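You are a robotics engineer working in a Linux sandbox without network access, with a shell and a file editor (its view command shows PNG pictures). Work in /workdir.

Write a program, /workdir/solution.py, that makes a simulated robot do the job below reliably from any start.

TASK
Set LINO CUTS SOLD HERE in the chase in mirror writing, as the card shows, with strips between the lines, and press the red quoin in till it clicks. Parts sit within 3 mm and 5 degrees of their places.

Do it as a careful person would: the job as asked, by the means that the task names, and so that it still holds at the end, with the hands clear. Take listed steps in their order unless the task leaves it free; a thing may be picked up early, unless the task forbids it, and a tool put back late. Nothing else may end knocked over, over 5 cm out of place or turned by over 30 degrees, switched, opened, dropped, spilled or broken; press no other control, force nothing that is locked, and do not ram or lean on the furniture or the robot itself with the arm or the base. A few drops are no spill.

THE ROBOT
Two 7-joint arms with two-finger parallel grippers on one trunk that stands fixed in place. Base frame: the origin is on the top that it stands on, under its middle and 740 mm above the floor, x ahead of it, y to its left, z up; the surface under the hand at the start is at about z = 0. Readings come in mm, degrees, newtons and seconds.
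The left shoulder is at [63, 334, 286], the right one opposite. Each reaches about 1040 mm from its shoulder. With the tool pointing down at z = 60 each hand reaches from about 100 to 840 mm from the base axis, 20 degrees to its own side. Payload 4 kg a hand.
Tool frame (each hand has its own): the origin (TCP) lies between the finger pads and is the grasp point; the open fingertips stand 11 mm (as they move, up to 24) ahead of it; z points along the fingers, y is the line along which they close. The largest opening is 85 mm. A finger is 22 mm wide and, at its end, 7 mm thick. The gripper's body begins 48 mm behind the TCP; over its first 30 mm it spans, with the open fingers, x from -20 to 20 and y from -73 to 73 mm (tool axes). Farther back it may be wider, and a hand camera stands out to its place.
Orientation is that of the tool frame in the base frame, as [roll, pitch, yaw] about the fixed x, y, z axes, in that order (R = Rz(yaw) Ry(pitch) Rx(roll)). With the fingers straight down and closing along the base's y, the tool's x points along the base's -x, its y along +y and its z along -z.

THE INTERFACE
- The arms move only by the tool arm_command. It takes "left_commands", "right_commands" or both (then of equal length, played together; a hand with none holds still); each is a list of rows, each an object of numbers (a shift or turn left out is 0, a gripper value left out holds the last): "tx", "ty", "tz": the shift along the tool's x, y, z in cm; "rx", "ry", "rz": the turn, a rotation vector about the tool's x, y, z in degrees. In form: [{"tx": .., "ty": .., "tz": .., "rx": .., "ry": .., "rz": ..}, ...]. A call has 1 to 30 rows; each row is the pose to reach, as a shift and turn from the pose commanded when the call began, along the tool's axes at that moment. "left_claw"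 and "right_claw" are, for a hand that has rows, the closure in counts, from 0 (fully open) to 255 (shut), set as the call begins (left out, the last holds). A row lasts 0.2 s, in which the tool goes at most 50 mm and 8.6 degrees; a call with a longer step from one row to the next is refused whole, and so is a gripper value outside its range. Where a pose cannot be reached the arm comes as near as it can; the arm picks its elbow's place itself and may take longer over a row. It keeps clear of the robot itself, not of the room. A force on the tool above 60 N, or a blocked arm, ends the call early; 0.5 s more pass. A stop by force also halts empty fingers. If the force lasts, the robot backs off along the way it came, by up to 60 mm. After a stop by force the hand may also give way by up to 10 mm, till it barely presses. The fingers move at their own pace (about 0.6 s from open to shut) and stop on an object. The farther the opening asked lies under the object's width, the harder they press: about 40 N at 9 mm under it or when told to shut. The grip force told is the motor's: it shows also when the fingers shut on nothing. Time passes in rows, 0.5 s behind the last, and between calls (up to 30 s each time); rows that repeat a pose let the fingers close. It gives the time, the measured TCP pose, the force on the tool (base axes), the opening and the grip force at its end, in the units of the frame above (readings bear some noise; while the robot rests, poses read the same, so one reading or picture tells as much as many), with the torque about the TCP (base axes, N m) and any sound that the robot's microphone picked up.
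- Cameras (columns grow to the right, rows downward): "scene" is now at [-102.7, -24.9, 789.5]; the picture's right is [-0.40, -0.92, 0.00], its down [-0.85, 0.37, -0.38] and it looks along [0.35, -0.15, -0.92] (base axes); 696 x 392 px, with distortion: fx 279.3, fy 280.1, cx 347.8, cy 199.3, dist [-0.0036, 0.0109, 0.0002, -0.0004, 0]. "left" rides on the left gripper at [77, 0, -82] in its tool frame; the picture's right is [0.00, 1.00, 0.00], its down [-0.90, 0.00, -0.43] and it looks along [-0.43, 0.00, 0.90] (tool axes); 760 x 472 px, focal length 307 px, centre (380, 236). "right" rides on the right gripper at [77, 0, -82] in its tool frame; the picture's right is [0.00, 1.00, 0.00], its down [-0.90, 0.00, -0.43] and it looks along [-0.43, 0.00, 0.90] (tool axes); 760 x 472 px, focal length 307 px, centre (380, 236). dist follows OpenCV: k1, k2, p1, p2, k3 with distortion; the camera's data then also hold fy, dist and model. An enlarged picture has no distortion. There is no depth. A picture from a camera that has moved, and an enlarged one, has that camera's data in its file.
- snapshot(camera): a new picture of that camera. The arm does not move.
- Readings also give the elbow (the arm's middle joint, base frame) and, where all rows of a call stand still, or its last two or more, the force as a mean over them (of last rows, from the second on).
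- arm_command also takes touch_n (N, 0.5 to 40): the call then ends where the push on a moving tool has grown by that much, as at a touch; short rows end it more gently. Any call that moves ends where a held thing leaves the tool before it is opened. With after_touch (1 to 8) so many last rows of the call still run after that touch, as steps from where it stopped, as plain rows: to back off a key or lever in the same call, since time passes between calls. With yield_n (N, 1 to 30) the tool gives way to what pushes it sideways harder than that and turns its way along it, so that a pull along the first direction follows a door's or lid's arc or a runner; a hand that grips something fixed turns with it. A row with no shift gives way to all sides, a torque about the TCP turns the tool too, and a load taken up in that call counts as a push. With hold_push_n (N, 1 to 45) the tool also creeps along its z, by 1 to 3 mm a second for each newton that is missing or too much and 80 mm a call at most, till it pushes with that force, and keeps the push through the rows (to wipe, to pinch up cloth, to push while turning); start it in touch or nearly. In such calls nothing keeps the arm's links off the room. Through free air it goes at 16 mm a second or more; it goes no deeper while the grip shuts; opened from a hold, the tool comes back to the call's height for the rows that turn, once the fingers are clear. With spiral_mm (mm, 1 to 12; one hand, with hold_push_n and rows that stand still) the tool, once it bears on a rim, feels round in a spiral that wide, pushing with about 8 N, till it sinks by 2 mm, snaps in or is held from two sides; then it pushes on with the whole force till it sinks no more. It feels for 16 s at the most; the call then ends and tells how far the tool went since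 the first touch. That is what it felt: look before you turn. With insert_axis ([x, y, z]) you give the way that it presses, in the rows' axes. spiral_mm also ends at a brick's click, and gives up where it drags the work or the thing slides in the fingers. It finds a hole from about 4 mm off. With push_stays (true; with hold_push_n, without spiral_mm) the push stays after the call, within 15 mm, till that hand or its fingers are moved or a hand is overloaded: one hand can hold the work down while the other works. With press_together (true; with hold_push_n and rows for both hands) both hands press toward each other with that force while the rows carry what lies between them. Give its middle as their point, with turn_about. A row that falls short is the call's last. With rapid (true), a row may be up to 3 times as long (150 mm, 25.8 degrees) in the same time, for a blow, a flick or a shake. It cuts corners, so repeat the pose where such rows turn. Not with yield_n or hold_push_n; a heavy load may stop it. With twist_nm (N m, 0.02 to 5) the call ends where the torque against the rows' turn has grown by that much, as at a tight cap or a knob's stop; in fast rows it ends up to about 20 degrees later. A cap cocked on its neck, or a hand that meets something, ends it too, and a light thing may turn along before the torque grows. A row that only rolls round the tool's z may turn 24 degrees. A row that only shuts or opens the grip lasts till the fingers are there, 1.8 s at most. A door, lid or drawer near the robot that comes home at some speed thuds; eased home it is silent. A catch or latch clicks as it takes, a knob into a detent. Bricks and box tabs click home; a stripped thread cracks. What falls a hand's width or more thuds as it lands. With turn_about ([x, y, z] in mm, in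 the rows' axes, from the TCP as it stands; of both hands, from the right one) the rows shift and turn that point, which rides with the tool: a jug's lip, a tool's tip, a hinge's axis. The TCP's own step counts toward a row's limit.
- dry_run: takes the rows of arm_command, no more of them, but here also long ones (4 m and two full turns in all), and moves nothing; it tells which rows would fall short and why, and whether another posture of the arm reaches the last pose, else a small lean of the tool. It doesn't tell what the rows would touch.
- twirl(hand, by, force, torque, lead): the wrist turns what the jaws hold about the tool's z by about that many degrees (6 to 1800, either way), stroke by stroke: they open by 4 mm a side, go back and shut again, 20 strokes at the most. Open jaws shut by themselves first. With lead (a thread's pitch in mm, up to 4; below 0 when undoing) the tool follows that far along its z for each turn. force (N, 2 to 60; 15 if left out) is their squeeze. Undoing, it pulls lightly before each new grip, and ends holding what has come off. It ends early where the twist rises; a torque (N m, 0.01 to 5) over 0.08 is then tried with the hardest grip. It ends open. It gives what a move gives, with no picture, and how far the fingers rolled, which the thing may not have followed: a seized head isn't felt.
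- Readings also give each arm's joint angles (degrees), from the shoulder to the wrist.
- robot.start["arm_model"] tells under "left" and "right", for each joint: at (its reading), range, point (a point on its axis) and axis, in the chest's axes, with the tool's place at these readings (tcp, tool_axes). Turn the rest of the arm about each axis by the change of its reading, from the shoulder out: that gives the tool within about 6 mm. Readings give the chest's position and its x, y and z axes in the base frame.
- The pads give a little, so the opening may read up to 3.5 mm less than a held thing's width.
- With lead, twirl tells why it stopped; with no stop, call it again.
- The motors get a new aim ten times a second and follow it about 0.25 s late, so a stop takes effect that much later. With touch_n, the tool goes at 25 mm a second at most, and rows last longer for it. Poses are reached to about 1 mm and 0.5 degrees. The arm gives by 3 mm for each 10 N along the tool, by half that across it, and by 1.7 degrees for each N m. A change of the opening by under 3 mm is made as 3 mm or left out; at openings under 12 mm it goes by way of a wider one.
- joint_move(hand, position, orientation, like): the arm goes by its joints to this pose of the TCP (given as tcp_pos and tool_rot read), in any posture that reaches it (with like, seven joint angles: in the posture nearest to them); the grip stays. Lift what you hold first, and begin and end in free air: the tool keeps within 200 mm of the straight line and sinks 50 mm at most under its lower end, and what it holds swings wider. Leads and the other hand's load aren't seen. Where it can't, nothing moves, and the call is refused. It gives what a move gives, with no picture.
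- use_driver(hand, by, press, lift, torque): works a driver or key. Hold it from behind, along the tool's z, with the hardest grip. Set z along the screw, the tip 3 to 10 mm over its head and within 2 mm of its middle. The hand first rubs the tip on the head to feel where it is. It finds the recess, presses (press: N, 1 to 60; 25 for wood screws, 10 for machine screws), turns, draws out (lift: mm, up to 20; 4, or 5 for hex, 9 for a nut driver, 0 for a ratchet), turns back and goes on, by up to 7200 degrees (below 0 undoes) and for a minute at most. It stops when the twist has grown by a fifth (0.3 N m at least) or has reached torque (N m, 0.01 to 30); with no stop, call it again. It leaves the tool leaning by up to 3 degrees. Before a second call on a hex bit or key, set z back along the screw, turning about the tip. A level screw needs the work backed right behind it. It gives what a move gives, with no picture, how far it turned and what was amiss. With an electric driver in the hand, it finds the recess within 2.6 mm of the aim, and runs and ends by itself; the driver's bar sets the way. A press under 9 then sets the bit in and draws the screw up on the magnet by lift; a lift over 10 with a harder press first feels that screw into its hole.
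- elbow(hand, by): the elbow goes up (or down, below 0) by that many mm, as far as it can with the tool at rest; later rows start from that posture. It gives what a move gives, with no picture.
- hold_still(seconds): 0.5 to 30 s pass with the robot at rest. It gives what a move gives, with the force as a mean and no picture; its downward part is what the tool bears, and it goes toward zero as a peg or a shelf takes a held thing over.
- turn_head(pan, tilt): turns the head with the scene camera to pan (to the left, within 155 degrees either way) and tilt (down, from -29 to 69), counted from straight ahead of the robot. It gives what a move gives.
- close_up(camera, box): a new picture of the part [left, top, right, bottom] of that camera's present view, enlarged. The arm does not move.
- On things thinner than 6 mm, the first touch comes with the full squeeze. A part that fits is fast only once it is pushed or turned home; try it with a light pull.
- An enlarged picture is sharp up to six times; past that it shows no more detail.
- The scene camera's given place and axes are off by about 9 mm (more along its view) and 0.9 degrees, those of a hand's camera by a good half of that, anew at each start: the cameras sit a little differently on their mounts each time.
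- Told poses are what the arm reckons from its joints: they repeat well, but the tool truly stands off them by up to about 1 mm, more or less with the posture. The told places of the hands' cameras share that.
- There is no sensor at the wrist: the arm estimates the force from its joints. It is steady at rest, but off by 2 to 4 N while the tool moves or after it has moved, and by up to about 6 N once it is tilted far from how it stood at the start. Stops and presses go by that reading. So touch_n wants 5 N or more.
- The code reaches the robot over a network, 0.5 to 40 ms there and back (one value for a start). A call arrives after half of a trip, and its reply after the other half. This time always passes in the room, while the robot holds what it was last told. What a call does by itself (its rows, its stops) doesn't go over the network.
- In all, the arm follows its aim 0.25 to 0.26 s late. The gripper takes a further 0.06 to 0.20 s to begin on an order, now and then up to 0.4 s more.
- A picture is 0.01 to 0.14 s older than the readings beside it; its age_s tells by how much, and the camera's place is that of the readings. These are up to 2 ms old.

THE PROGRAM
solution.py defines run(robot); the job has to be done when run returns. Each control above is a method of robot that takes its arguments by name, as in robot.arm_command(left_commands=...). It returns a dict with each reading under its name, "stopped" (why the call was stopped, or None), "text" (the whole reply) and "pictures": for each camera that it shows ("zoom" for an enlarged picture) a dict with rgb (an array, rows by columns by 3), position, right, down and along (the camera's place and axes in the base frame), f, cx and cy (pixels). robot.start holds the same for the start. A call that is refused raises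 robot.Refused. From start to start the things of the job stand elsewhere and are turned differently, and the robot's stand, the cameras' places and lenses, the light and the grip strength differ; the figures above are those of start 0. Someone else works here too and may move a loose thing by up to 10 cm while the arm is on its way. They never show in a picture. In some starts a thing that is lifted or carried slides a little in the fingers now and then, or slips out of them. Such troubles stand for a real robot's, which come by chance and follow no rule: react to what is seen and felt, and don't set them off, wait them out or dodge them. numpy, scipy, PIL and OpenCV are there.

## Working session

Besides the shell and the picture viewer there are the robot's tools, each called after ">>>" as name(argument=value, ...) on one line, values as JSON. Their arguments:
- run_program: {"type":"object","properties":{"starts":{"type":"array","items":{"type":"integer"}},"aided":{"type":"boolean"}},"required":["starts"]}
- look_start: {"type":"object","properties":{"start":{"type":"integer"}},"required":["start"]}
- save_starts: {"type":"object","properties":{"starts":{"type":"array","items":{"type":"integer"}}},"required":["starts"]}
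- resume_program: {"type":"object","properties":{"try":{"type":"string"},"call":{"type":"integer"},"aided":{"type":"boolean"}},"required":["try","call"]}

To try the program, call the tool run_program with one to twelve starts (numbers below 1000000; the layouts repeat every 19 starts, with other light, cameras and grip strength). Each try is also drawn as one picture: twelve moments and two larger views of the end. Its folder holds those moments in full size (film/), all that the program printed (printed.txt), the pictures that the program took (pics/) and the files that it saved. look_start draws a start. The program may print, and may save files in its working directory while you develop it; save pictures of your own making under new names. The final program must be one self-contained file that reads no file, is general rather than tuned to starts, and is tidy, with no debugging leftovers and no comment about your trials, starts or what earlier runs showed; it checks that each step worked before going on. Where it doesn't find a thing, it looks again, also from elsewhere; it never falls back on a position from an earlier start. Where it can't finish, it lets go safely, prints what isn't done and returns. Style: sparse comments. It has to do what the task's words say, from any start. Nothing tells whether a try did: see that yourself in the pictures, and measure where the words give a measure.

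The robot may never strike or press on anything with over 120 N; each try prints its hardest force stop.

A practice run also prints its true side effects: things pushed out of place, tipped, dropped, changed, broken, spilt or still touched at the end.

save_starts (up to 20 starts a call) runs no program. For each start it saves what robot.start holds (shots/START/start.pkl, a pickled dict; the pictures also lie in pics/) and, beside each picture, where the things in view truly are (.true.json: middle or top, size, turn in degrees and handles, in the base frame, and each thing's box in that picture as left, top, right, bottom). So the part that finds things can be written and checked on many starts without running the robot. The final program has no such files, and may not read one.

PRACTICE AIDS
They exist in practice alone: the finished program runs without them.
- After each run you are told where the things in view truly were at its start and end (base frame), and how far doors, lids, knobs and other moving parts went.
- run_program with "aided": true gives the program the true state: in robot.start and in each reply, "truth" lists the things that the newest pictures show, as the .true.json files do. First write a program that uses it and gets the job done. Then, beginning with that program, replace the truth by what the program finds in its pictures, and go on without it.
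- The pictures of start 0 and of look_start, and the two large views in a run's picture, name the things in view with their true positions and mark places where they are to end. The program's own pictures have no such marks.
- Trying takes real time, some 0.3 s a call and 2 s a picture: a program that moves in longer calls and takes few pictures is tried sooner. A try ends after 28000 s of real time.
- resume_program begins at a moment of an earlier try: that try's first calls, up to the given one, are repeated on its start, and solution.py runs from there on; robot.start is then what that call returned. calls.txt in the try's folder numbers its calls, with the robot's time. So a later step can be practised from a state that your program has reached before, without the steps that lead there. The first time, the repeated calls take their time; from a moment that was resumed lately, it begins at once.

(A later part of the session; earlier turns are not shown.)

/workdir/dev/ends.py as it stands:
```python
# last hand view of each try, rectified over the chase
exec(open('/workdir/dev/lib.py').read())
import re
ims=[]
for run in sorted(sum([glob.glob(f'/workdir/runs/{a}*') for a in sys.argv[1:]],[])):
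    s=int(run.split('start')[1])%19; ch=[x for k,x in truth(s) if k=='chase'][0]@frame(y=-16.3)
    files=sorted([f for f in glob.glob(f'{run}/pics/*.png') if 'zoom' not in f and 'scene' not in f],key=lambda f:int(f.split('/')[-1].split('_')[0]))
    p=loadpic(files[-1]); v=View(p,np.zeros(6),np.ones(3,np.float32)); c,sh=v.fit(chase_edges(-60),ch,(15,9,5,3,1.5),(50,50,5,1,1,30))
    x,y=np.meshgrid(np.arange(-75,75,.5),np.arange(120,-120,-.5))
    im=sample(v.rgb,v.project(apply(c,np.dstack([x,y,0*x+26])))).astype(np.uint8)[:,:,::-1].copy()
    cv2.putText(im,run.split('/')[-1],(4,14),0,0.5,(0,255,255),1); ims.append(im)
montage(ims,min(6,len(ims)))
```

>>> run_program(starts=[512,513,514,515,516,517,518,519,520,521,522,523])

```text
start 512: the program ran to its end; ended at 1357 s after 841 calls; force stops 0; side effects: none; picture: runs/062_start512/film.png
truly, at the start (base frame, mm): type chase middle [300.0, -41.0, 9.0], turned -54.0 degrees; letter l block middle [304.0, -367.0, 12.0], turned 47.0 degrees; letter i block middle [508.0, -238.0, 12.0], turned 117.0 degrees; letter n block middle [108.0, -170.0, 12.0], turned -142.0 degrees; letter o block middle [392.0, -455.0, 12.0], turned 97.0 degrees; spacing strip middle [223.0, 95.0, 6.0], turned -45.0 degrees; letter c block middle [80.0, -44.0, 12.0], turned -56.0 degrees; letter u block middle [180.0, 51.0, 12.0], turned -132.0 degrees; letter t block middle [483.0, -78.0, 12.0], turned 82.0 degrees; letter s block middle [107.0, 91.0, 12.0], turned -49.0 degrees; spacing strip middle [179.0, 214.0, 6.0], turned -134.0 degrees; letter s block middle [14.0, 113.0, 12.0], turned -101.0 degrees; letter o block middle [607.0, -175.0, 12.0], turned 57.0 degrees; letter l block middle [342.0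, -234.0, 12.0], turned -28.0 degrees; letter d block middle [354.0, -298.0, 12.0], turned 136.0 degrees; spacing strip middle [464.0, -156.0, 6.0], turned -39.0 degrees
truly, at the end (base frame, mm): type chase middle [300.0, -41.0, 9.0], turned -54.0 degrees; letter l block middle [271.0, -47.0, 18.0], turned -54.0 degrees; letter i block middle [363.0, -18.0, 18.0], turned -54.0 degrees; letter n block middle [349.0, 1.0, 18.0], turned 126.0 degrees; letter o block middle [286.0, -68.0, 18.0], turned -54.0 degrees; spacing strip middle [334.0, -17.0, 12.0], turned 126.0 degrees; letter c block middle [337.0, -61.0, 18.0], turned -54.0 degrees; letter u block middle [322.0, -39.0, 18.0], turned -54.0 degrees; letter t block middle [306.0, -18.0, 18.0], turned -54.0 degrees; letter s block middle [292.0, 1.0, 18.0], turned -54.0 degrees; spacing strip middle [259.0, -71.0, 12.0], turned 126.0 degrees; letter s block middle [301.0, -89.0, 18.0], turned -54.0 degrees; letter o block middle [332.0, 26.0, 18.0], turned -54.0 degrees; letter l block middle [375.0, -34.0, 18.0], turned -54.0 degrees; letter d block middle [256.0, -27.0, 18.0], turned -54.0 degrees; spacing strip middle [296.0, -43.0, 12.0], turned 126.0 degrees
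Trying again: the right hand finds no free way.
Done: the lines are set and the quoin has clicked in.

start 513: the program ran to its end; ended at 1110 s after 590 calls; force stops 0; side effects: none; picture: runs/062_start513/film.png
truly, at the start (base frame, mm): type chase middle [247.0, -77.0, 9.0], turned -95.0 degrees; letter l block middle [176.0, -346.0, 12.0], turned -63.0 degrees; letter i block middle [137.0, -196.0, 12.0], turned 11.0 degrees; letter n block middle [124.0, 182.0, 12.0], turned -32.0 degrees; letter o block middle [290.0, -315.0, 12.0], turned -100.0 degrees; spacing strip middle [322.0, 67.0, 6.0], turned 34.0 degrees; letter c block middle [187.0, 132.0, 12.0], turned -141.0 degrees; letter u block middle [247.0, 195.0, 12.0], turned 163.0 degrees; letter t block middle [353.0, -313.0, 12.0], turned -9.0 degrees; letter s block middle [300.0, 253.0, 12.0], turned -160.0 degrees; spacing strip middle [381.0, 151.0, 6.0], turned -170.0 degrees; letter s block middle [178.0, 75.0, 12.0], turned -136.0 degrees; letter o block middle [488.0, -319.0, 12.0], turned 8.0 degrees; letter l block middle [243.0, -437.0, 12.0], turned 101.0 degrees; letter d block middle [314.0, -370.0, 12.0], turned -176.0 degrees; spacing strip middle [391.0, -228.0, 6.0], turned -62.0 degrees
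truly, at the end (base frame, mm): type chase middle [247.0, -77.0, 9.0], turned -95.0 degrees; letter l block middle [308.0, -121.0, 18.0], turned -95.0 degrees; letter i block middle [309.0, -101.0, 18.0], turned -95.0 degrees; letter n block middle [311.0, -77.0, 18.0], turned 85.0 degrees; letter o block middle [314.0, -46.0, 18.0], turned 85.0 degrees; spacing strip middle [196.0, -73.0, 12.0], turned -95.0 degrees; letter c block middle [262.0, -116.0, 18.0], turned -95.0 degrees; letter u block middle [264.0, -90.0, 18.0], turned -95.0 degrees; letter t block middle [266.0, -63.0, 18.0], turned -95.0 degrees; letter s block middle [268.0, -40.0, 18.0], turned 85.0 degrees; spacing strip middle [242.0, -76.0, 12.0], turned 85.0 degrees; letter s block middle [216.0, -114.0, 18.0], turned 85.0 degrees; letter o block middle [218.0, -89.0, 18.0], turned -95.0 degrees; letter l block middle [220.0, -63.0, 18.0], turned -95.0 degrees; letter d block middle [222.0, -37.0, 18.0], turned -95.0 degrees; spacing strip middle [288.0, -81.0, 12.0], turned -95.0 degrees
Trying again: the I slipped out of the fingers.
Done: the lines are set and the quoin has clicked in.

start 514: the program ran to its end; ended at 1093 s after 602 calls; force stops 0; side effects: none; picture: runs/062_start514/film.png
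truly, at the start (base frame, mm): type chase middle [323.0, 96.0, 9.0], turned 91.0 degrees; letter l block middle [227.0, 324.0, 12.0], turned 35.0 degrees; letter i block middle [433.0, -51.0, 12.0], turned -5.0 degrees; letter n block middle [425.0, 336.0, 12.0], turned 13.0 degrees; letter o block middle [212.0, -244.0, 12.0], turned 71.0 degrees; spacing strip middle [347.0, 273.0, 6.0], turned -112.0 degrees; letter c block middle [65.0, 203.0, 12.0], turned 103.0 degrees; letter u block middle [425.0, 419.0, 12.0], turned 140.0 degrees; letter t block middle [160.0, 127.0, 12.0], turned -85.0 degrees; letter s block middle [148.0, 226.0, 12.0], turned 73.0 degrees; spacing strip middle [355.0, 432.0, 6.0], turned -75.0 degrees; letter s block middle [197.0, -3.0, 12.0], turned -165.0 degrees; letter o block middle [145.0, -20.0, 12.0], turned -158.0 degrees; letter l block middle [458.0, -120.0, 12.0], turned -24.0 degrees; letter d block middle [435.0, -210.0, 12.0], turned -37.0 degrees; spacing strip middle [335.0, -63.0, 6.0], turned -100.0 degrees
truly, at the end (base frame, mm): type chase middle [323.0, 96.0, 9.0], turned 91.0 degrees; letter l block middle [258.0, 133.0, 18.0], turned 91.0 degrees; letter i block middle [258.0, 113.0, 18.0], turned -89.0 degrees; letter n block middle [258.0, 89.0, 18.0], turned 91.0 degrees; letter o block middle [259.0, 59.0, 18.0], turned 91.0 degrees; spacing strip middle [327.0, 96.0, 12.0], turned -89.0 degrees; letter c block middle [304.0, 133.0, 18.0], turned 91.0 degrees; letter u block middle [304.0, 107.0, 18.0], turned 91.0 degrees; letter t block middle [305.0, 80.0, 18.0], turned 91.0 degrees; letter s block middle [350.0, 136.0, 18.0], turned 91.0 degrees; spacing strip middle [373.0, 97.0, 12.0], turned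 -89.0 degrees; letter s block middle [305.0, 57.0, 18.0], turned 91.0 degrees; letter o block middle [350.0, 110.0, 18.0], turned -89.0 degrees; letter l block middle [351.0, 84.0, 18.0], turned 91.0 degrees; letter d block middle [351.0, 59.0, 18.0], turned 91.0 degrees; spacing strip middle [281.0, 95.0, 12.0], turned -89.0 degrees
Trying again: the O slipped out of the fingers.
Trying again: the quoin slipped out of the fingers.
Done: the lines are set and the quoin has clicked in.

start 515: the program ran to its end; ended at 1302 s after 769 calls; force stops 0; side effects: none; picture: runs/062_start515/film.png
truly, at the start (base frame, mm): type chase middle [507.0, 3.0, 9.0], turned -1.0 degrees; letter l block middle [632.0, 167.0, 12.0], turned 145.0 degrees; letter i block middle [713.0, -114.0, 12.0], turned -79.0 degrees; letter n block middle [344.0, -52.0, 12.0], turned -114.0 degrees; letter o block middle [734.0, -189.0, 12.0], turned 120.0 degrees; spacing strip middle [367.0, 68.0, 6.0], turned 11.0 degrees; letter c block middle [371.0, 144.0, 12.0], turned 125.0 degrees; letter u block middle [366.0, 9.0, 12.0], turned 147.0 degrees; letter t block middle [662.0, -155.0, 12.0], turned -171.0 degrees; letter s block middle [270.0, -6.0, 12.0], turned 120.0 degrees; spacing strip middle [156.0, 107.0, 6.0], turned 136.0 degrees; letter s block middle [238.0, -74.0, 12.0], turned -12.0 degrees; letter o block middle [892.0, 84.0, 12.0], turned 157.0 degrees; letter l block middle [788.0, 1.0, 12.0], turned 15.0 degrees; letter d block middle [644.0, 24.0, 12.0], turned 34.0 degrees; spacing strip middle [647.0, 91.0, 6.0], turned 19.0 degrees
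truly, at the end (base frame, mm): type chase middle [507.0, 3.0, 9.0], turned -1.0 degrees; letter l block middle [547.0, 66.0, 18.0], turned -1.0 degrees; letter i block middle [527.0, 67.0, 18.0], turned 179.0 degrees; letter n block middle [503.0, 67.0, 18.0], turned 179.0 degrees; letter o block middle [472.0, 68.0, 18.0], turned -1.0 degrees; spacing strip middle [508.0, 44.0, 12.0], turned -1.0 degrees; letter c block middle [545.0, 20.0, 18.0], turned -1.0 degrees; letter u block middle [519.0, 21.0, 18.0], turned -1.0 degrees; letter t block middle [492.0, 21.0, 18.0], turned -1.0 degrees; letter s block middle [469.0, 22.0, 18.0], turned 179.0 degrees; spacing strip middle [507.0, -2.0, 12.0], turned -1.0 degrees; letter s block middle [546.0, -26.0, 18.0], turned 179.0 degrees; letter o block middle [521.0, -25.0, 18.0], turned -1.0 degrees; letter l block middle [495.0, -25.0, 18.0], turned -1.0 degrees; letter d block middle [470.0, -24.0, 18.0], turned -1.0 degrees; spacing strip middle [506.0, -48.0, 12.0], turned -1.0 degrees
Trying again: the C slipped out of the fingers.
Trying again: the E slipped out of the fingers.
Trying again: the E slipped out of the fingers.
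Done: the lines are set and the quoin has clicked in.

start 516: the program ran to its end; ended at 1337 s after 689 calls; force stops 0; side effects: none; picture: runs/062_start516/film.png
truly, at the start (base frame, mm): type chase middle [329.0, -248.0, 9.0], turned -90.0 degrees; letter n block middle [147.0, -66.0, 12.0], turned 152.0 degrees; letter o block middle [435.0, -381.0, 12.0], turned -89.0 degrees; spacing strip middle [420.0, -92.0, 6.0], turned 97.0 degrees; letter c block middle [331.0, -117.0, 12.0], turned 22.0 degrees; letter u block middle [176.0, 75.0, 12.0], turned -164.0 degrees; letter t block middle [88.0, -618.0, 12.0], turned 79.0 degrees; letter s block middle [186.0, 6.0, 12.0], turned -165.0 degrees; spacing strip middle [376.0, 38.0, 6.0], turned -120.0 degrees; letter s block middle [113.0, -178.0, 12.0], turned -134.0 degrees; letter o block middle [244.0, -430.0, 12.0], turned -86.0 degrees; letter d block middle [347.0, -506.0, 12.0], turned -78.0 degrees; spacing strip middle [287.0, -353.0, 6.0], turned -163.0 degrees; letter h block middle [149.0, -283.0, 12.0], turned -88.0 degrees; letter e block middle [211.0, -638.0, 12.0], turned 172.0 degrees; letter r block middle [252.0, -82.0, 12.0], turned -62.0 degrees
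truly, at the end (base frame, mm): type chase middle [329.0, -248.0, 9.0], turned -90.0 degrees; letter l block middle [301.0, -236.0, 18.0], turned -90.0 degrees; letter i block middle [393.0, -266.0, 18.0], turned 90.0 degrees; letter n block middle [393.0, -242.0, 18.0], turned -90.0 degrees; letter o block middle [393.0, -212.0, 18.0], turned 90.0 degrees; spacing strip middle [370.0, -248.0, 12.0], turned 90.0 degrees; letter c block middle [348.0, -286.0, 18.0], turned -90.0 degrees; letter u block middle [347.0, -259.0, 18.0], turned -90.0 degrees; letter t block middle [347.0, -233.0, 18.0], turned -90.0 degrees; letter s block middle [347.0, -209.0, 18.0], turned -90.0 degrees; spacing strip middle [324.0, -248.0, 12.0], turned 90.0 degrees; letter s block middle [302.0, -287.0, 18.0], turned 90.0 degrees; letter o block middle [301.0, -262.0, 18.0], turned -90.0 degrees; letter l block middle [394.0, -286.0, 18.0], turned -90.0 degrees; letter d block middle [301.0, -211.0, 18.0], turned -90.0 degrees; spacing strip middle [278.0, -249.0, 12.0], turned 90.0 degrees
Done: the lines are set and the quoin has clicked in.

start 517: the program ran to its end; ended at 1121 s after 597 calls; force stops 0; side effects: none; picture: runs/062_start517/film.png
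truly, at the start (base frame, mm): type chase middle [281.0, -199.0, 9.0], turned -84.0 degrees; letter l block middle [276.0, -497.0, 12.0], turned -170.0 degrees; letter i block middle [236.0, -311.0, 12.0], turned -159.0 degrees; letter n block middle [195.0, -55.0, 12.0], turned 144.0 degrees; letter o block middle [412.0, -449.0, 12.0], turned -82.0 degrees; spacing strip middle [376.0, -40.0, 6.0], turned -101.0 degrees; letter c block middle [97.0, -7.0, 12.0], turned 1.0 degrees; letter u block middle [285.0, -81.0, 12.0], turned -117.0 degrees; letter t block middle [425.0, -314.0, 12.0], turned 56.0 degrees; letter s block middle [272.0, 120.0, 12.0], turned 13.0 degrees; spacing strip middle [351.0, 143.0, 6.0], turned -76.0 degrees; letter s block middle [150.0, 171.0, 12.0], turned 81.0 degrees; letter o block middle [380.0, -525.0, 12.0], turned 176.0 degrees; letter l block middle [265.0, -574.0, 12.0], turned 140.0 degrees; letter d block middle [288.0, -341.0, 12.0], turned -129.0 degrees; spacing strip middle [344.0, -344.0, 6.0], turned -81.0 degrees
truly, at the end (base frame, mm): type chase middle [283.0, -199.0, 9.0], turned -84.0 degrees; letter l block middle [254.0, -190.0, 18.0], turned -84.0 degrees; letter i block middle [349.0, -211.0, 18.0], turned -84.0 degrees; letter n block middle [347.0, -187.0, 18.0], turned -84.0 degrees; letter o block middle [343.0, -157.0, 18.0], turned 96.0 degrees; spacing strip middle [324.0, -196.0, 12.0], turned 96.0 degrees; letter c block middle [305.0, -235.0, 18.0], turned -84.0 degrees; letter u block middle [303.0, -209.0, 18.0], turned -84.0 degrees; letter t block middle [300.0, -182.0, 18.0], turned -84.0 degrees; letter s block middle [297.0, -159.0, 18.0], turned -84.0 degrees; spacing strip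 middle [279.0, -200.0, 12.0], turned 96.0 degrees; letter s block middle [260.0, -241.0, 18.0], turned 96.0 degrees; letter o block middle [257.0, -216.0, 18.0], turned 96.0 degrees; letter l block middle [351.0, -231.0, 18.0], turned -84.0 degrees; letter d block middle [252.0, -165.0, 18.0], turned -84.0 degrees; spacing strip middle [233.0, -205.0, 12.0], turned 96.0 degrees
Done: the lines are set and the quoin has clicked in.

start 518: the program ran to its end; ended at 1274 s after 646 calls; force stops 0; side effects: none; picture: runs/062_start518/film.png
truly, at the start (base frame, mm): type chase middle [326.0, -312.0, 9.0], turned -94.0 degrees; letter l block middle [245.0, -458.0, 12.0], turned 52.0 degrees; letter n block middle [257.0, -3.0, 12.0], turned 76.0 degrees; letter o block middle [449.0, -457.0, 12.0], turned -44.0 degrees; spacing strip middle [412.0, -139.0, 6.0], turned 52.0 degrees; letter c block middle [115.0, -32.0, 12.0], turned -60.0 degrees; letter u block middle [251.0, -176.0, 12.0], turned 84.0 degrees; letter t block middle [227.0, -700.0, 12.0], turned -144.0 degrees; letter s block middle [241.0, 70.0, 12.0], turned -89.0 degrees; spacing strip middle [399.0, 43.0, 6.0], turned 132.0 degrees; letter s block middle [347.0, -40.0, 12.0], turned 68.0 degrees; letter o block middle [439.0, -513.0, 12.0], turned 58.0 degrees; letter l block middle [466.0, -587.0, 12.0], turned 79.0 degrees; spacing strip middle [379.0, -451.0, 6.0], turned -85.0 degrees; letter h block middle [315.0, -427.0, 12.0], turned 3.0 degrees; letter e block middle [356.0, -680.0, 12.0], turned 130.0 degrees
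truly, at the end (base frame, mm): type chase middle [326.0, -313.0, 9.0], turned -94.0 degrees; letter l block middle [300.0, -299.0, 18.0], turned -94.0 degrees; letter i block middle [389.0, -335.0, 18.0], turned -94.0 degrees; letter n block middle [391.0, -311.0, 18.0], turned -94.0 degrees; letter o block middle [298.0, -325.0, 18.0], turned 86.0 degrees; spacing strip middle [322.0, -313.0, 12.0], turned -94.0 degrees; letter c block middle [342.0, -352.0, 18.0], turned -94.0 degrees; letter u block middle [344.0, -325.0, 18.0], turned -94.0 degrees; letter t block middle [346.0, -299.0, 18.0], turned -94.0 degrees; letter s block middle [296.0, -350.0, 18.0], turned 86.0 degrees; spacing strip middle [368.0, -316.0, 12.0], turned -94.0 degrees; letter s block middle [347.0, -275.0, 18.0], turned -94.0 degrees; letter o block middle [393.0, -281.0, 18.0], turned -94.0 degrees; letter l block middle [388.0, -355.0, 18.0], turned -94.0 degrees; letter d block middle [301.0, -274.0, 18.0], turned -94.0 degrees; spacing strip middle [276.0, -310.0, 12.0], turned 86.0 degrees
Done: the lines are set and the quoin has clicked in.

start 519: the program ran to its end; ended at 1000 s after 542 calls; force stops 0; side effects: none; picture: runs/062_start519/film.png
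truly, at the start (base frame, mm): type chase middle [326.0, 126.0, 9.0], turned -80.0 degrees; letter l block middle [199.0, -295.0, 12.0], turned 135.0 degrees; letter i block middle [146.0, -92.0, 12.0], turned -107.0 degrees; letter n block middle [381.0, 481.0, 12.0], turned 161.0 degrees; letter o block middle [297.0, -207.0, 12.0], turned 112.0 degrees; spacing strip middle [392.0, 270.0, 6.0], turned -150.0 degrees; letter c block middle [277.0, 374.0, 12.0], turned -151.0 degrees; letter u block middle [424.0, 365.0, 12.0], turned 12.0 degrees; letter t block middle [134.0, -15.0, 12.0], turned -172.0 degrees; letter s block middle [496.0, 450.0, 12.0], turned 18.0 degrees; spacing strip middle [373.0, 379.0, 6.0], turned -81.0 degrees; letter s block middle [197.0, 299.0, 12.0], turned -95.0 degrees; letter o block middle [372.0, -298.0, 12.0], turned 4.0 degrees; letter l block middle [429.0, -142.0, 12.0], turned -169.0 degrees; letter d block middle [269.0, -136.0, 12.0], turned -37.0 degrees; spacing strip middle [284.0, -44.0, 6.0], turned -17.0 degrees
truly, at the end (base frame, mm): type chase middle [327.0, 126.0, 9.0], turned -80.0 degrees; letter l block middle [297.0, 132.0, 18.0], turned -80.0 degrees; letter i block middle [393.0, 118.0, 18.0], turned -80.0 degrees; letter n block middle [389.0, 142.0, 18.0], turned -80.0 degrees; letter o block middle [384.0, 172.0, 18.0], turned -80.0 degrees; spacing strip middle [322.0, 125.0, 12.0], turned 100.0 degrees; letter c block middle [351.0, 91.0, 18.0], turned -80.0 degrees; letter u block middle [347.0, 117.0, 18.0], turned -80.0 degrees; letter t block middle [342.0, 144.0, 18.0], turned -80.0 degrees; letter s block middle [338.0, 167.0, 18.0], turned -80.0 degrees; spacing strip middle [277.0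, 117.0, 12.0], turned 100.0 degrees; letter s block middle [306.0, 82.0, 18.0], turned -80.0 degrees; letter o block middle [302.0, 107.0, 18.0], turned -80.0 degrees; letter l block middle [396.0, 99.0, 18.0], turned -80.0 degrees; letter d block middle [293.0, 157.0, 18.0], turned -80.0 degrees; spacing strip middle [367.0, 132.0, 12.0], turned 100.0 degrees
Done: the lines are set and the quoin has clicked in.

start 520: the program ran to its end; ended at 1113 s after 616 calls; force stops 0; side effects: none; picture: runs/062_start520/film.png
truly, at the start (base frame, mm): type chase middle [253.0, 98.0, 9.0], turned -78.0 degrees; letter l block middle [238.0, -163.0, 12.0], turned -136.0 degrees; letter i block middle [424.0, -273.0, 12.0], turned 108.0 degrees; letter n block middle [324.0, 426.0, 12.0], turned 88.0 degrees; letter o block middle [180.0, -72.0, 12.0], turned -166.0 degrees; spacing strip middle [433.0, 179.0, 6.0], turned -99.0 degrees; letter c block middle [459.0, 272.0, 12.0], turned -162.0 degrees; letter u block middle [169.0, 296.0, 12.0], turned -116.0 degrees; letter t block middle [380.0, -166.0, 12.0], turned 132.0 degrees; letter s block middle [285.0, 247.0, 12.0], turned -130.0 degrees; spacing strip middle [382.0, 413.0, 6.0], turned -71.0 degrees; letter s block middle [225.0, 342.0, 12.0], turned -12.0 degrees; letter o block middle [53.0, -167.0, 12.0], turned 123.0 degrees; letter l block middle [351.0, 260.0, 12.0], turned -104.0 degrees; letter d block middle [116.0, -101.0, 12.0], turned -128.0 degrees; spacing strip middle [428.0, 0.0, 6.0], turned -92.0 degrees
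truly, at the end (base frame, mm): type chase middle [253.0, 98.0, 9.0], turned -78.0 degrees; letter l block middle [223.0, 104.0, 18.0], turned -78.0 degrees; letter i block middle [320.0, 94.0, 18.0], turned -78.0 degrees; letter n block middle [315.0, 117.0, 18.0], turned -78.0 degrees; letter o block middle [308.0, 147.0, 18.0], turned 102.0 degrees; spacing strip middle [248.0, 97.0, 12.0], turned -78.0 degrees; letter c block middle [279.0, 65.0, 18.0], turned -78.0 degrees; letter u block middle [273.0, 91.0, 18.0], turned -78.0 degrees; letter t block middle [268.0, 117.0, 18.0], turned -78.0 degrees; letter s block middle [263.0, 140.0, 18.0], turned 102.0 degrees; spacing strip middle [203.0, 87.0, 12.0], turned 102.0 degrees; letter s block middle [234.0, 54.0, 18.0], turned -78.0 degrees; letter o block middle [229.0, 78.0, 18.0], turned 102.0 degrees; letter l block middle [324.0, 74.0, 18.0], turned -78.0 degrees; letter d block middle [218.0, 129.0, 18.0], turned -78.0 degrees; spacing strip middle [293.0, 107.0, 12.0], turned 102.0 degrees
Done: the lines are set and the quoin has clicked in.

start 521: the program ran to its end; ended at 1283 s after 697 calls; force stops 0; side effects: none; picture: runs/062_start521/film.png
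truly, at the start (base frame, mm): type chase middle [300.0, -138.0, 9.0], turned -88.0 degrees; letter i block middle [545.0, -381.0, 12.0], turned 59.0 degrees; letter n block middle [159.0, 141.0, 12.0], turned 72.0 degrees; letter o block middle [499.0, -328.0, 12.0], turned -75.0 degrees; spacing strip middle [414.0, 2.0, 6.0], turned -94.0 degrees; letter c block middle [140.0, 41.0, 12.0], turned 157.0 degrees; letter u block middle [357.0, -13.0, 12.0], turned 77.0 degrees; letter t block middle [189.0, -435.0, 12.0], turned 53.0 degrees; letter s block middle [334.0, 277.0, 12.0], turned -144.0 degrees; spacing strip middle [409.0, 138.0, 6.0], turned -80.0 degrees; letter s block middle [200.0, -254.0, 12.0], turned 92.0 degrees; letter o block middle [75.0, -232.0, 12.0], turned 12.0 degrees; letter l block middle [443.0, -297.0, 12.0], turned 91.0 degrees; letter d block middle [368.0, -371.0, 12.0], turned 24.0 degrees; spacing strip middle [260.0, -358.0, 6.0], turned -76.0 degrees; letter h block middle [313.0, -253.0, 12.0], turned 137.0 degrees
truly, at the end (base frame, mm): type chase middle [300.0, -138.0, 9.0], turned -88.0 degrees; letter l block middle [272.0, -127.0, 18.0], turned -88.0 degrees; letter i block middle [365.0, -154.0, 18.0], turned 92.0 degrees; letter n block middle [364.0, -130.0, 18.0], turned -88.0 degrees; letter o block middle [364.0, -100.0, 18.0], turned 92.0 degrees; spacing strip middle [342.0, -137.0, 12.0], turned 92.0 degrees; letter c block middle [320.0, -175.0, 18.0], turned -88.0 degrees; letter u block middle [319.0, -149.0, 18.0], turned -88.0 degrees; letter t block middle [318.0, -122.0, 18.0], turned -88.0 degrees; letter s block middle [318.0, -99.0, 18.0], turned 92.0 degrees; spacing strip middle [296.0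, -138.0, 12.0], turned 92.0 degrees; letter s block middle [274.0, -178.0, 18.0], turned 92.0 degrees; letter o block middle [273.0, -153.0, 18.0], turned -88.0 degrees; letter l block middle [366.0, -174.0, 18.0], turned -88.0 degrees; letter d block middle [272.0, -102.0, 18.0], turned -88.0 degrees; spacing strip middle [250.0, -140.0, 12.0], turned -88.0 degrees
Done: the lines are set and the quoin has clicked in.

start 522: the program ran to its end; ended at 1001 s after 610 calls; force stops 0; side effects: none; picture: runs/062_start522/film.png
truly, at the start (base frame, mm): type chase middle [496.0, 28.0, 9.0], turned 10.0 degrees; letter l block middle [569.0, -187.0, 12.0], turned 107.0 degrees; letter i block middle [715.0, 83.0, 12.0], turned -42.0 degrees; letter n block middle [326.0, -133.0, 12.0], turned -122.0 degrees; letter o block middle [917.0, 71.0, 12.0], turned -129.0 degrees; spacing strip middle [340.0, 65.0, 6.0], turned -7.0 degrees; letter c block middle [279.0, 228.0, 12.0], turned -105.0 degrees; letter u block middle [290.0, 133.0, 12.0], turned 136.0 degrees; letter t block middle [808.0, -107.0, 12.0], turned -39.0 degrees; letter s block middle [123.0, 48.0, 12.0], turned -132.0 degrees; spacing strip middle [162.0, 93.0, 6.0], turned 1.0 degrees; letter s block middle [298.0, -39.0, 12.0], turned 113.0 degrees; letter o block middle [660.0, 60.0, 12.0], turned -180.0 degrees; letter l block middle [640.0, -161.0, 12.0], turned 149.0 degrees; letter d block middle [728.0, -88.0, 12.0], turned 61.0 degrees; spacing strip middle [681.0, -11.0, 6.0], turned 34.0 degrees
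truly, at the end (base frame, mm): type chase middle [496.0, 29.0, 9.0], turned 10.0 degrees; letter l block middle [523.0, 99.0, 18.0], turned 10.0 degrees; letter i block middle [503.0, 95.0, 18.0], turned -170.0 degrees; letter n block middle [480.0, 91.0, 18.0], turned -170.0 degrees; letter o block middle [515.0, 4.0, 18.0], turned -170.0 degrees; spacing strip middle [489.0, 69.0, 12.0], turned -170.0 degrees; letter c block middle [530.0, 53.0, 18.0], turned 10.0 degrees; letter u block middle [504.0, 49.0, 18.0], turned 10.0 degrees; letter t block middle [478.0, 44.0, 18.0], turned 10.0 degrees; letter s block middle [540.0, 8.0, 18.0], turned -170.0 degrees; spacing strip middle [497.0, 24.0, 12.0], turned 10.0 degrees; letter s block middle [455.0, 40.0, 18.0], turned -170.0 degrees; letter o block middle [450.0, 86.0, 18.0], turned -170.0 degrees; letter l block middle [490.0, -1.0, 18.0], turned 10.0 degrees; letter d block middle [465.0, -5.0, 18.0], turned 10.0 degrees; spacing strip middle [505.0, -21.0, 12.0], turned 10.0 degrees
Done: the lines are set and the quoin has clicked in.

start 523: the program ran to its end; ended at 1345 s after 713 calls; force stops 0; side effects: none; picture: runs/062_start523/film.png
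truly, at the start (base frame, mm): type chase middle [325.0, 84.0, 9.0], turned -95.0 degrees; letter l block middle [395.0, -47.0, 12.0], turned 71.0 degrees; letter i block middle [417.0, -222.0, 12.0], turned 170.0 degrees; letter n block middle [594.0, 377.0, 12.0], turned -164.0 degrees; letter o block middle [88.0, -153.0, 12.0], turned -172.0 degrees; spacing strip middle [325.0, 223.0, 6.0], turned -44.0 degrees; letter c block middle [293.0, 440.0, 12.0], turned -94.0 degrees; letter u block middle [289.0, 345.0, 12.0], turned 116.0 degrees; letter t block middle [145.0, -213.0, 12.0], turned 97.0 degrees; letter s block middle [202.0, 366.0, 12.0], turned -1.0 degrees; spacing strip middle [421.0, 362.0, 6.0], turned -107.0 degrees; letter s block middle [374.0, 547.0, 12.0], turned 75.0 degrees; letter o block middle [296.0, -52.0, 12.0], turned 35.0 degrees; letter l block middle [101.0, 140.0, 12.0], turned 120.0 degrees; letter d block middle [365.0, -296.0, 12.0], turned 21.0 degrees; spacing strip middle [342.0, -107.0, 6.0], turned -178.0 degrees
truly, at the end (base frame, mm): type chase middle [325.0, 84.0, 9.0], turned -95.0 degrees; letter l block middle [386.0, 41.0, 18.0], turned -95.0 degrees; letter i block middle [388.0, 61.0, 18.0], turned -95.0 degrees; letter n block middle [390.0, 85.0, 18.0], turned 85.0 degrees; letter o block middle [296.0, 72.0, 18.0], turned -95.0 degrees; spacing strip middle [320.0, 85.0, 12.0], turned 85.0 degrees; letter c block middle [340.0, 45.0, 18.0], turned -95.0 degrees; letter u block middle [342.0, 71.0, 18.0], turned -95.0 degrees; letter t block middle [345.0, 98.0, 18.0], turned -95.0 degrees; letter s block middle [294.0, 47.0, 18.0], turned 85.0 degrees; spacing strip middle [274.0, 89.0, 12.0],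 turned 85.0 degrees; letter s block middle [347.0, 122.0, 18.0], turned 85.0 degrees; letter o block middle [392.0, 115.0, 18.0], turned -95.0 degrees; letter l block middle [298.0, 98.0, 18.0], turned -95.0 degrees; letter d block middle [300.0, 123.0, 18.0], turned -95.0 degrees; spacing strip middle [366.0, 80.0, 12.0], turned 85.0 degrees
Trying again: the E slipped out of the fingers.
Done: the lines are set and the quoin has clicked in.
```

```bash
cd /workdir && python3 dev/ends.py 062 && ls -la solution.py pics/a.png && wc -l solution.py
```

```text
-rw-r--r-- 1 agent agent 2457392 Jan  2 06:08 pics/a.png
-rw-r--r-- 1 agent agent  109906 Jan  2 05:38 solution.py
2145 solution.py
```

View /workdir/pics/a.png

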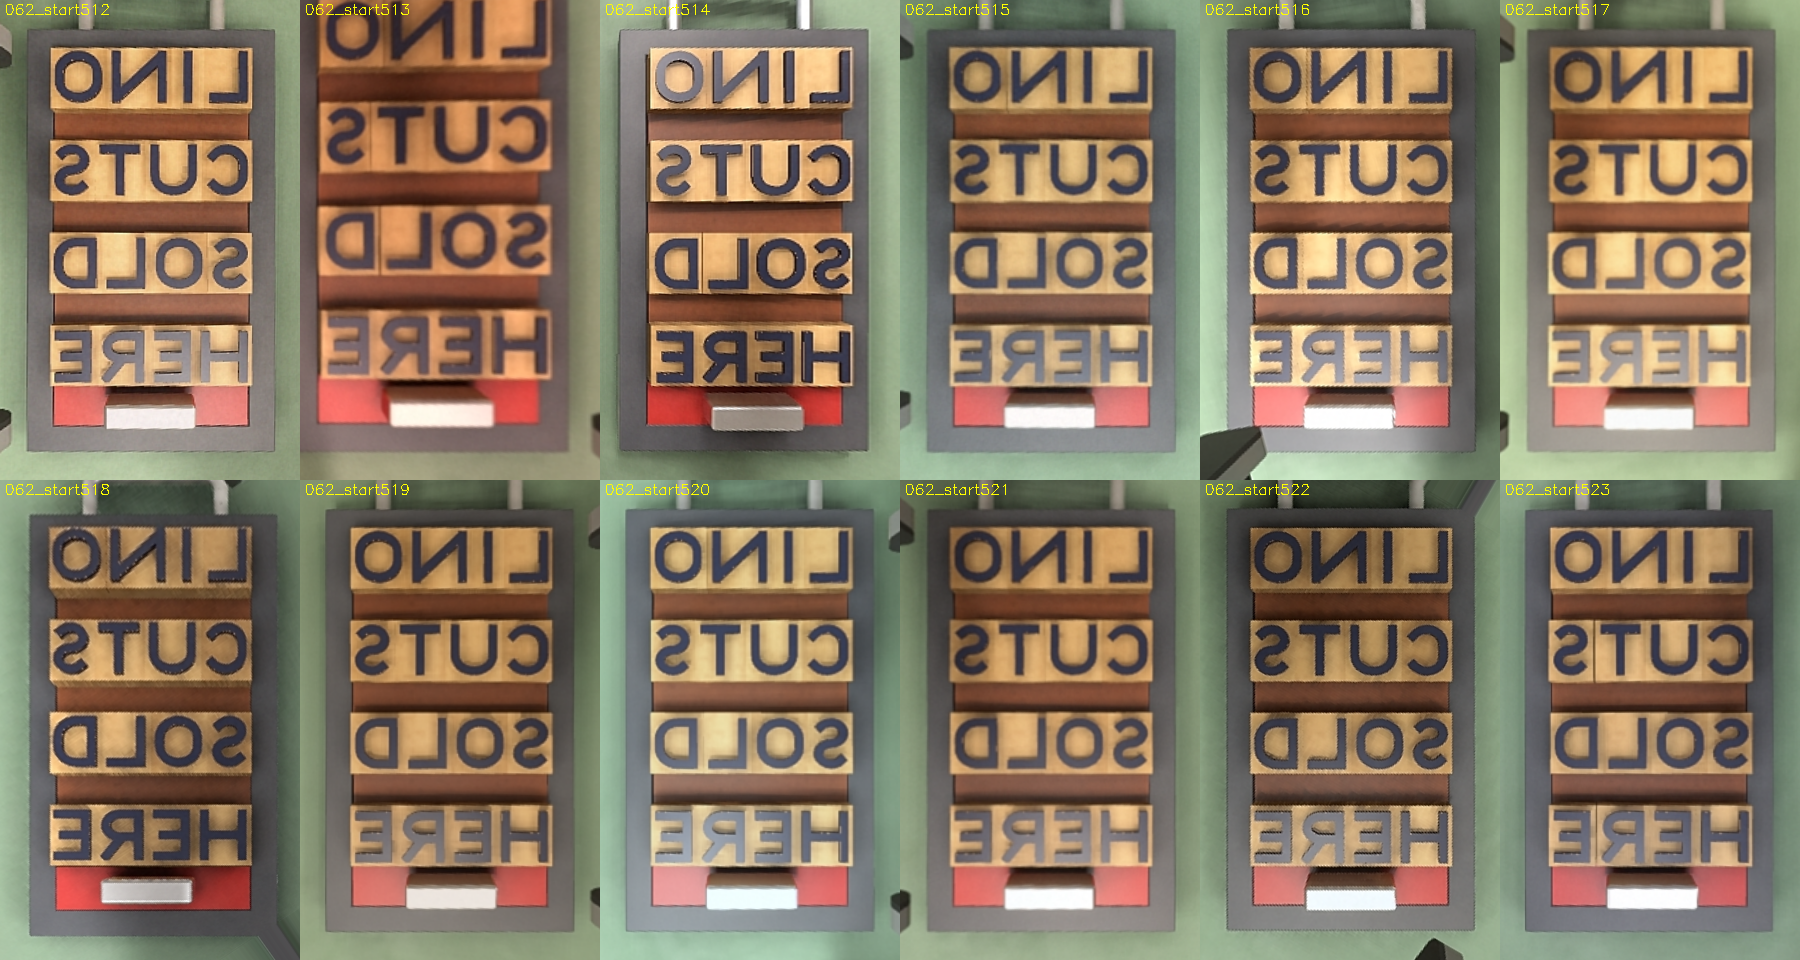

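```bash
cd /workdir && cat dev/ends.py && ls | head -30 && ls -d tries/062* runs/062* 2>/dev/null
```

```text
# last hand view of each try, rectified over the chase
exec(open('/workdir/dev/lib.py').read())
import re
ims=[]
for run in sorted(sum([glob.glob(f'/workdir/runs/{a}*') for a in sys.argv[1:]],[])):
    s=int(run.split('start')[1])%19; ch=[x for k,x in truth(s) if k=='chase'][0]@frame(y=-16.3)
    files=sorted([f for f in glob.glob(f'{run}/pics/*.png') if 'zoom' not in f and 'scene' not in f],key=lambda f:int(f.split('/')[-1].split('_')[0]))
    p=loadpic(files[-1]); v=View(p,np.zeros(6),np.ones(3,np.float32)); c,sh=v.fit(chase_edges(-60),ch,(15,9,5,3,1.5),(50,50,5,1,1,30))
    x,y=np.meshgrid(np.arange(-75,75,.5),np.arange(120,-120,-.5))
    im=sample(v.rgb,v.project(apply(c,np.dstack([x,y,0*x+26])))).astype(np.uint8)[:,:,::-1].copy()
    cv2.putText(im,run.split('/')[-1],(4,14),0,0.5,(0,255,255),1); ims.append(im)
montage(ims,min(6,len(ims)))
dev
pics
runs
shots
solution.py
start0
runs/062_start512
runs/062_start513
runs/062_start514
runs/062_start515
runs/062_start516
runs/062_start517
runs/062_start518
runs/062_start519
runs/062_start520
runs/062_start521
runs/062_start522
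runs/062_start523
```

```bash
cd /workdir && ls runs/062_start513 && ls runs/062_start513/pics | tail -8 && for d in runs/062*; do echo "== $d"; tail -n 4 $d/printed.txt; grep -ci click $d/calls.txt; done
```

```text
calls.txt
film
film.png
pics
printed.txt
solution.py
624_right.json
624_right.png
625_zoom.json
625_zoom.png
637_right.json
637_right.png
639_right.json
639_right.png
== runs/062_start512
Trying again: the right hand finds no free way.
Done: the lines are set and the quoin has clicked in.
0
== runs/062_start513
Trying again: the I slipped out of the fingers.
Done: the lines are set and the quoin has clicked in.
0
== runs/062_start514
Trying again: the O slipped out of the fingers.
Trying again: the quoin slipped out of the fingers.
Done: the lines are set and the quoin has clicked in.
0
== runs/062_start515
Trying again: the C slipped out of the fingers.
Trying again: the E slipped out of the fingers.
Trying again: the E slipped out of the fingers.
Done: the lines are set and the quoin has clicked in.
0
== runs/062_start516
Done: the lines are set and the quoin has clicked in.
0
== runs/062_start517
Done: the lines are set and the quoin has clicked in.
0
== runs/062_start518
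Done: the lines are set and the quoin has clicked in.
0
== runs/062_start519
Done: the lines are set and the quoin has clicked in.
0
== runs/062_start520
Done: the lines are set and the quoin has clicked in.
0
== runs/062_start521
Done: the lines are set and the quoin has clicked in.
0
== runs/062_start522
Done: the lines are set and the quoin has clicked in.
0
== runs/062_start523
Trying again: the E slipped out of the fingers.
Done: the lines are set and the quoin has clicked in.
0
```

```bash
cd /workdir && grep -n -i "click" solution.py
```

```text
885:        for sound in re.findall("snap|click|pop", str(reply.get("heard"))):
1989:        """Presses on the quoin's knob with the shut fingers, harder each time, until it clicks and stays in."""
2003:        raise Trouble("the quoin does not click in")
2142:        print("Done: the lines are set and the quoin has clicked in.")
```

```bash
cd /workdir && sed -n 1935,2145p solution.py
```

```text
            arm.follow(arm.line([arm.aim @ frame(z=-14)], 3))
        arm.rise()

    def see_chase(self, view, slot):
        """Finds the chase anew, most truly at the slot; a fit that lets it tilt counts only if it is far better."""
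        edges = chase_edges(self.room.filled_to())
        roughs = view.fit(edges, self.room.chase, (6, 3)), view.fit(edges, self.room.chase, (6, 4, 3), TILTING)
        level, tilted = (view.fit(edges, rough, (2, 1.2), (5, 5, 0.3, 0.3, 0.3, 3)) for rough, _ in roughs)
        chase, share = tilted if tilted[1] > level[1] + 0.15 else level
        ends, _, _, visible = view.edge_points(edges[edges[:, 3] != 0], chase, 1.2)
        if share < 0.42 or len(ends) < 0.6 * visible.sum():
            raise Trouble("the chase is not where it was")
        self.room.chase = frame(*apply(chase, (slot.x, slot.y, RIM))[:2], 0, yaw_of(chase)) @ frame(-slot.x, -slot.y)
        return self.room.chase

    def place(self, arm, slot, flip):
        def tool(pose):
            return self.room.chase @ pose @ frame(yaw=flip) @ np.linalg.inv(arm.held.pose)

        arm.see_held()
        arm.rise(HOVER)
        arm.travel(tool(frame(slot.x - 3, slot.y - slot.setback - 3, HOVER)))
        self.failed.append((arm.side, arm.aim))
        self.see_chase(arm.camera.look(), slot)
        arm.see_held()
        first, *tools = [tool(pose) for pose in slot.way_in()]
        arm.follow(arm.line([first], 8))
        for force in (12, 18, 24):
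            stopped = arm.follow(arm.line(tools, 2.5), touch_n=force)
            now, goal = (apply(pose, arm.held.pose[:3, 3]) for pose in (arm.tool, tools[-1]))
            if now[2] < BED + 2.3 or slot.kind != "strip" and (not stopped or now[2] < BED + 5):
                self.failed.pop()
                arm.let_go(8)
                return arm.rise(HOVER)
            if now[2] > RIM - 1.2:
                break
            # It has entered but rubs, and the hand has given way; or a strip's free end has caught on the rim.
            shift = now - goal + 2 * (slot.kind == "strip") * self.room.chase[:3, 0]
            tools = [frame(*shift) @ tools[-1], frame(*shift[:2]) @ tools[-1]]
        raise Trouble(f"the {slot.kind} met something on its way in")

    def push_strip(self, arm, slot, setback):
        """Slides the strip up to the line with the thin ends of the shut fingers, and draws them well back."""
        def tips(back, z=BED + 7):
            return arm.tips_at(apply(self.room.chase, (0, slot.y - 15 - back, z)))

        arm.follow(arm.line([tips(setback + 7, 34)], 6), 0)
        stopped = arm.follow(arm.line([tips(setback + 7), tips(6)], 4), touch_n=10)
        if not stopped:
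            arm.follow(arm.line([tips(-2)], 1), touch_n=8)
        away = frame(*-9 * self.room.chase[:3, 1]) @ arm.aim
        arm.follow(arm.line([away], 4) + [away] + arm.line([frame(z=HOVER) @ away], 10, away), touch_n=25)

    def press_quoin(self, arm, slot):
        """Presses on the quoin's knob with the shut fingers, harder each time, until it clicks and stays in."""
        top = arm.tips_at(apply(self.room.chase @ slot.pose, (0, 0, KNOB[2])))
        for _ in range(3):
            arm.follow(arm.line([frame(z=16) @ top], 6) + [frame(z=16) @ top] * 3, 0)
            arm.follow(arm.line([top], 1.5), touch_n=6)
            for force in (18, 27, 36, 45, 45):
                arm.follow([arm.aim] * 12, hold_push_n=force, insert_axis=(-arm.aim[2, :3]).tolist())
                if self.room.locked:
                    break
            # The arm has given under the push, which is eased off slowly.
            arm.follow(arm.line([frame(z=force / 2 + 3) @ arm.aim], force / 30))
            arm.rise()
            if self.room.locked:
                return
        raise Trouble("the quoin does not click in")

    def misplaced(self, arm, slots):
        """The slots whose part is not seen in place, neither from here nor from two other sides."""
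        for turn in (None, 60, -120):
            middle = apply(self.room.chase, np.mean([slot.pose[:3, 3] for slot in slots], axis=0))
            if turn is None or arm.face(middle, 210, state_of(arm.aim)[3] + turn):
                view = arm.camera.look()
                slots = [slot for slot in slots if not sits_at(view, slot.kind, self.see_chase(view, slot) @ slot.pose)]
            if not slots:
                break
        return slots

    def finish(self, arm, slot, setback):
        """Pushes a strip or the quoin home, and checks that the part sits in its place."""
        if slot.kind == "quoin":
            self.press_quoin(arm, slot)
        for _ in range(3 if slot.kind == "strip" else 1):
            over = arm.aim
            if slot.kind == "strip":
                self.push_strip(arm, slot, setback)
            if not self.misplaced(arm, [slot]):
                return self.room.done.append(slot)
            arm.travel(frame(z=15) @ over)
        raise Trouble(f"the {slot.kind} does not sit in its place")

    def lies_ready(self, part, slot):
        """Whether a part lies in its place, or in the chase so that it only has to be pushed home."""
        place = relative(self.room.chase @ slot.pose, part.pose)
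        (x, y, z), turn = place[:3, 3], abs(yaw_of(place))
        turn = min(turn, 180 - turn) if slot.kind in SYMMETRIC else turn
        leeway, most_turn = (2.5, 4.5) if slot.kind in WIDTH else (4.5, 11)
        behind = slot.y + INNER[1] - 32 if slot.kind == "strip" else leeway
        return (part.kind == slot.kind and max(turn, slant(place)) < most_turn
                and abs(x) < leeway and -behind < y < leeway and z < leeway + 1.5)

    def finish_in_place(self, part, slot):
        room = self.room
        _, arm, grip, flip = min(self.slot_plans(part, slot), key=lambda plan: plan[0])
        setback = max(slot.y - relative(room.chase, part.pose)[1, 3], 0)
        self.use(arm)
        arm.travel(room.chase @ frame(slot.x, slot.y - setback, HOVER, flip) @ grip.pose)
        self.see_chase(arm.camera.look(), slot)
        room.loose.remove(part)
        self.finish(arm, slot, setback)

    def advance(self, slot):
        """Sets the slot's part, or else takes a step toward it."""
        if self.missing():
            return self.search()
        if not self.in_reach(slot):
            return self.make_room(slot)
        parts = self.room.strays()[:1] or [part for part in self.room.loose if part.kind == slot.kind]
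        plans = [plan for part in parts if part.kind == slot.kind for plan in self.setting_plans(part, slot)]
        if self.lies_ready(parts[0], slot) and not (plans and slot.kind in WIDTH):
            return self.finish_in_place(parts[0], slot)
        if not plans:
            return self.bring_near(parts)
        _, arm, grip, flip = min(plans, key=lambda plan: plan[0])
        if self.approach(arm, grip):
            self.pick(arm, grip)
            self.place(arm, slot, flip)
            self.finish(arm, slot, slot.setback)

    def empty_hand(self):
        arm = self.active
        if arm.held:
            arm.rise(HOVER)
            now = Part(arm.held.kind, arm.tool @ arm.held.pose)
            grip = Grip(now, frame(), arm.width, 7, 0)
            grip.pose, places = np.linalg.inv(arm.held.pose), self.free_places(now.kind)
            options = [self.resting_places(arm, grip, lying.pose, places) for lying in landings(grip)]
            self.put_down(arm, sum(options, []))
        arm.rise()

    def take_stock(self):
        """After a mishap: empties the hand, and finds the chase, what is set in it and the loose parts anew."""
        room = self.room
        self.empty_hand()
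        self.find_chase_again()
        self.look_around(self.scene)
        arm = self.face(room.chase[:3, 3], 240)
        if arm and arm.calibrated:
            latest = [slot for slot in room.done if slot.y < room.filled_to() + 20]
            wrong = self.misplaced(arm, latest) if latest else []
            room.done = [slot for slot in room.done if slot not in wrong]
            room.loose = [part for part in room.loose if part not in room.strays()]
            self.look_around(arm.camera)

    def inspect(self):
        """Looks the locked forme over and takes the hands away."""
        room = self.room
        arm = self.face(room.chase[:3, 3], 240) or self.active
        wrong = self.misplaced(arm, [slot for slot in self.slots if slot.kind != "strip"])
        self.clear_hands()
        if not room.locked:
            room.done.remove(self.slots[-1])
            raise Trouble("the quoin has come loose")
        if wrong:
            room.done = [slot for slot in room.done if slot not in wrong]
            raise Lost("not every part is in its place")

    def remaining(self):
        return [slot for slot in self.slots if slot not in self.room.done]

    def work(self):
        tries, ready, shaken = Counter(), False, False
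        while True:
            slot = next(iter(self.remaining()), None)
            tries[slot] += 1 if ready else 6
            if tries[slot] > 30:
                raise Lost("too many tries have failed")
            try:
                if not ready:
                    self.get_bearings()
                    tries.clear()
                elif shaken:
                    self.take_stock()
                elif slot:
                    self.room.doubt = DOUBT if tries[slot] == 1 else self.room.doubt
                    self.advance(slot)
                else:
                    return self.inspect()
                ready, shaken = True, False
            except self.mishaps as trouble:
                print(f"Trying again: {trouble}.")
                shaken = True

    def give_up(self):
        for step in (self.empty_hand, self.active.lay_down, self.clear_hands):
            with suppress(Lost, *self.mishaps):
                if self.room.wall is not None:
                    step()


def run(robot):
    job = Job(robot)
    try:
        job.work()
        print("Done: the lines are set and the quoin has clicked in.")
    except Lost as reason:
        job.give_up()
        print(f"Not done: {reason}. Not in place: {', '.join(slot.kind for slot in job.remaining()) or 'nothing'}.")
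```

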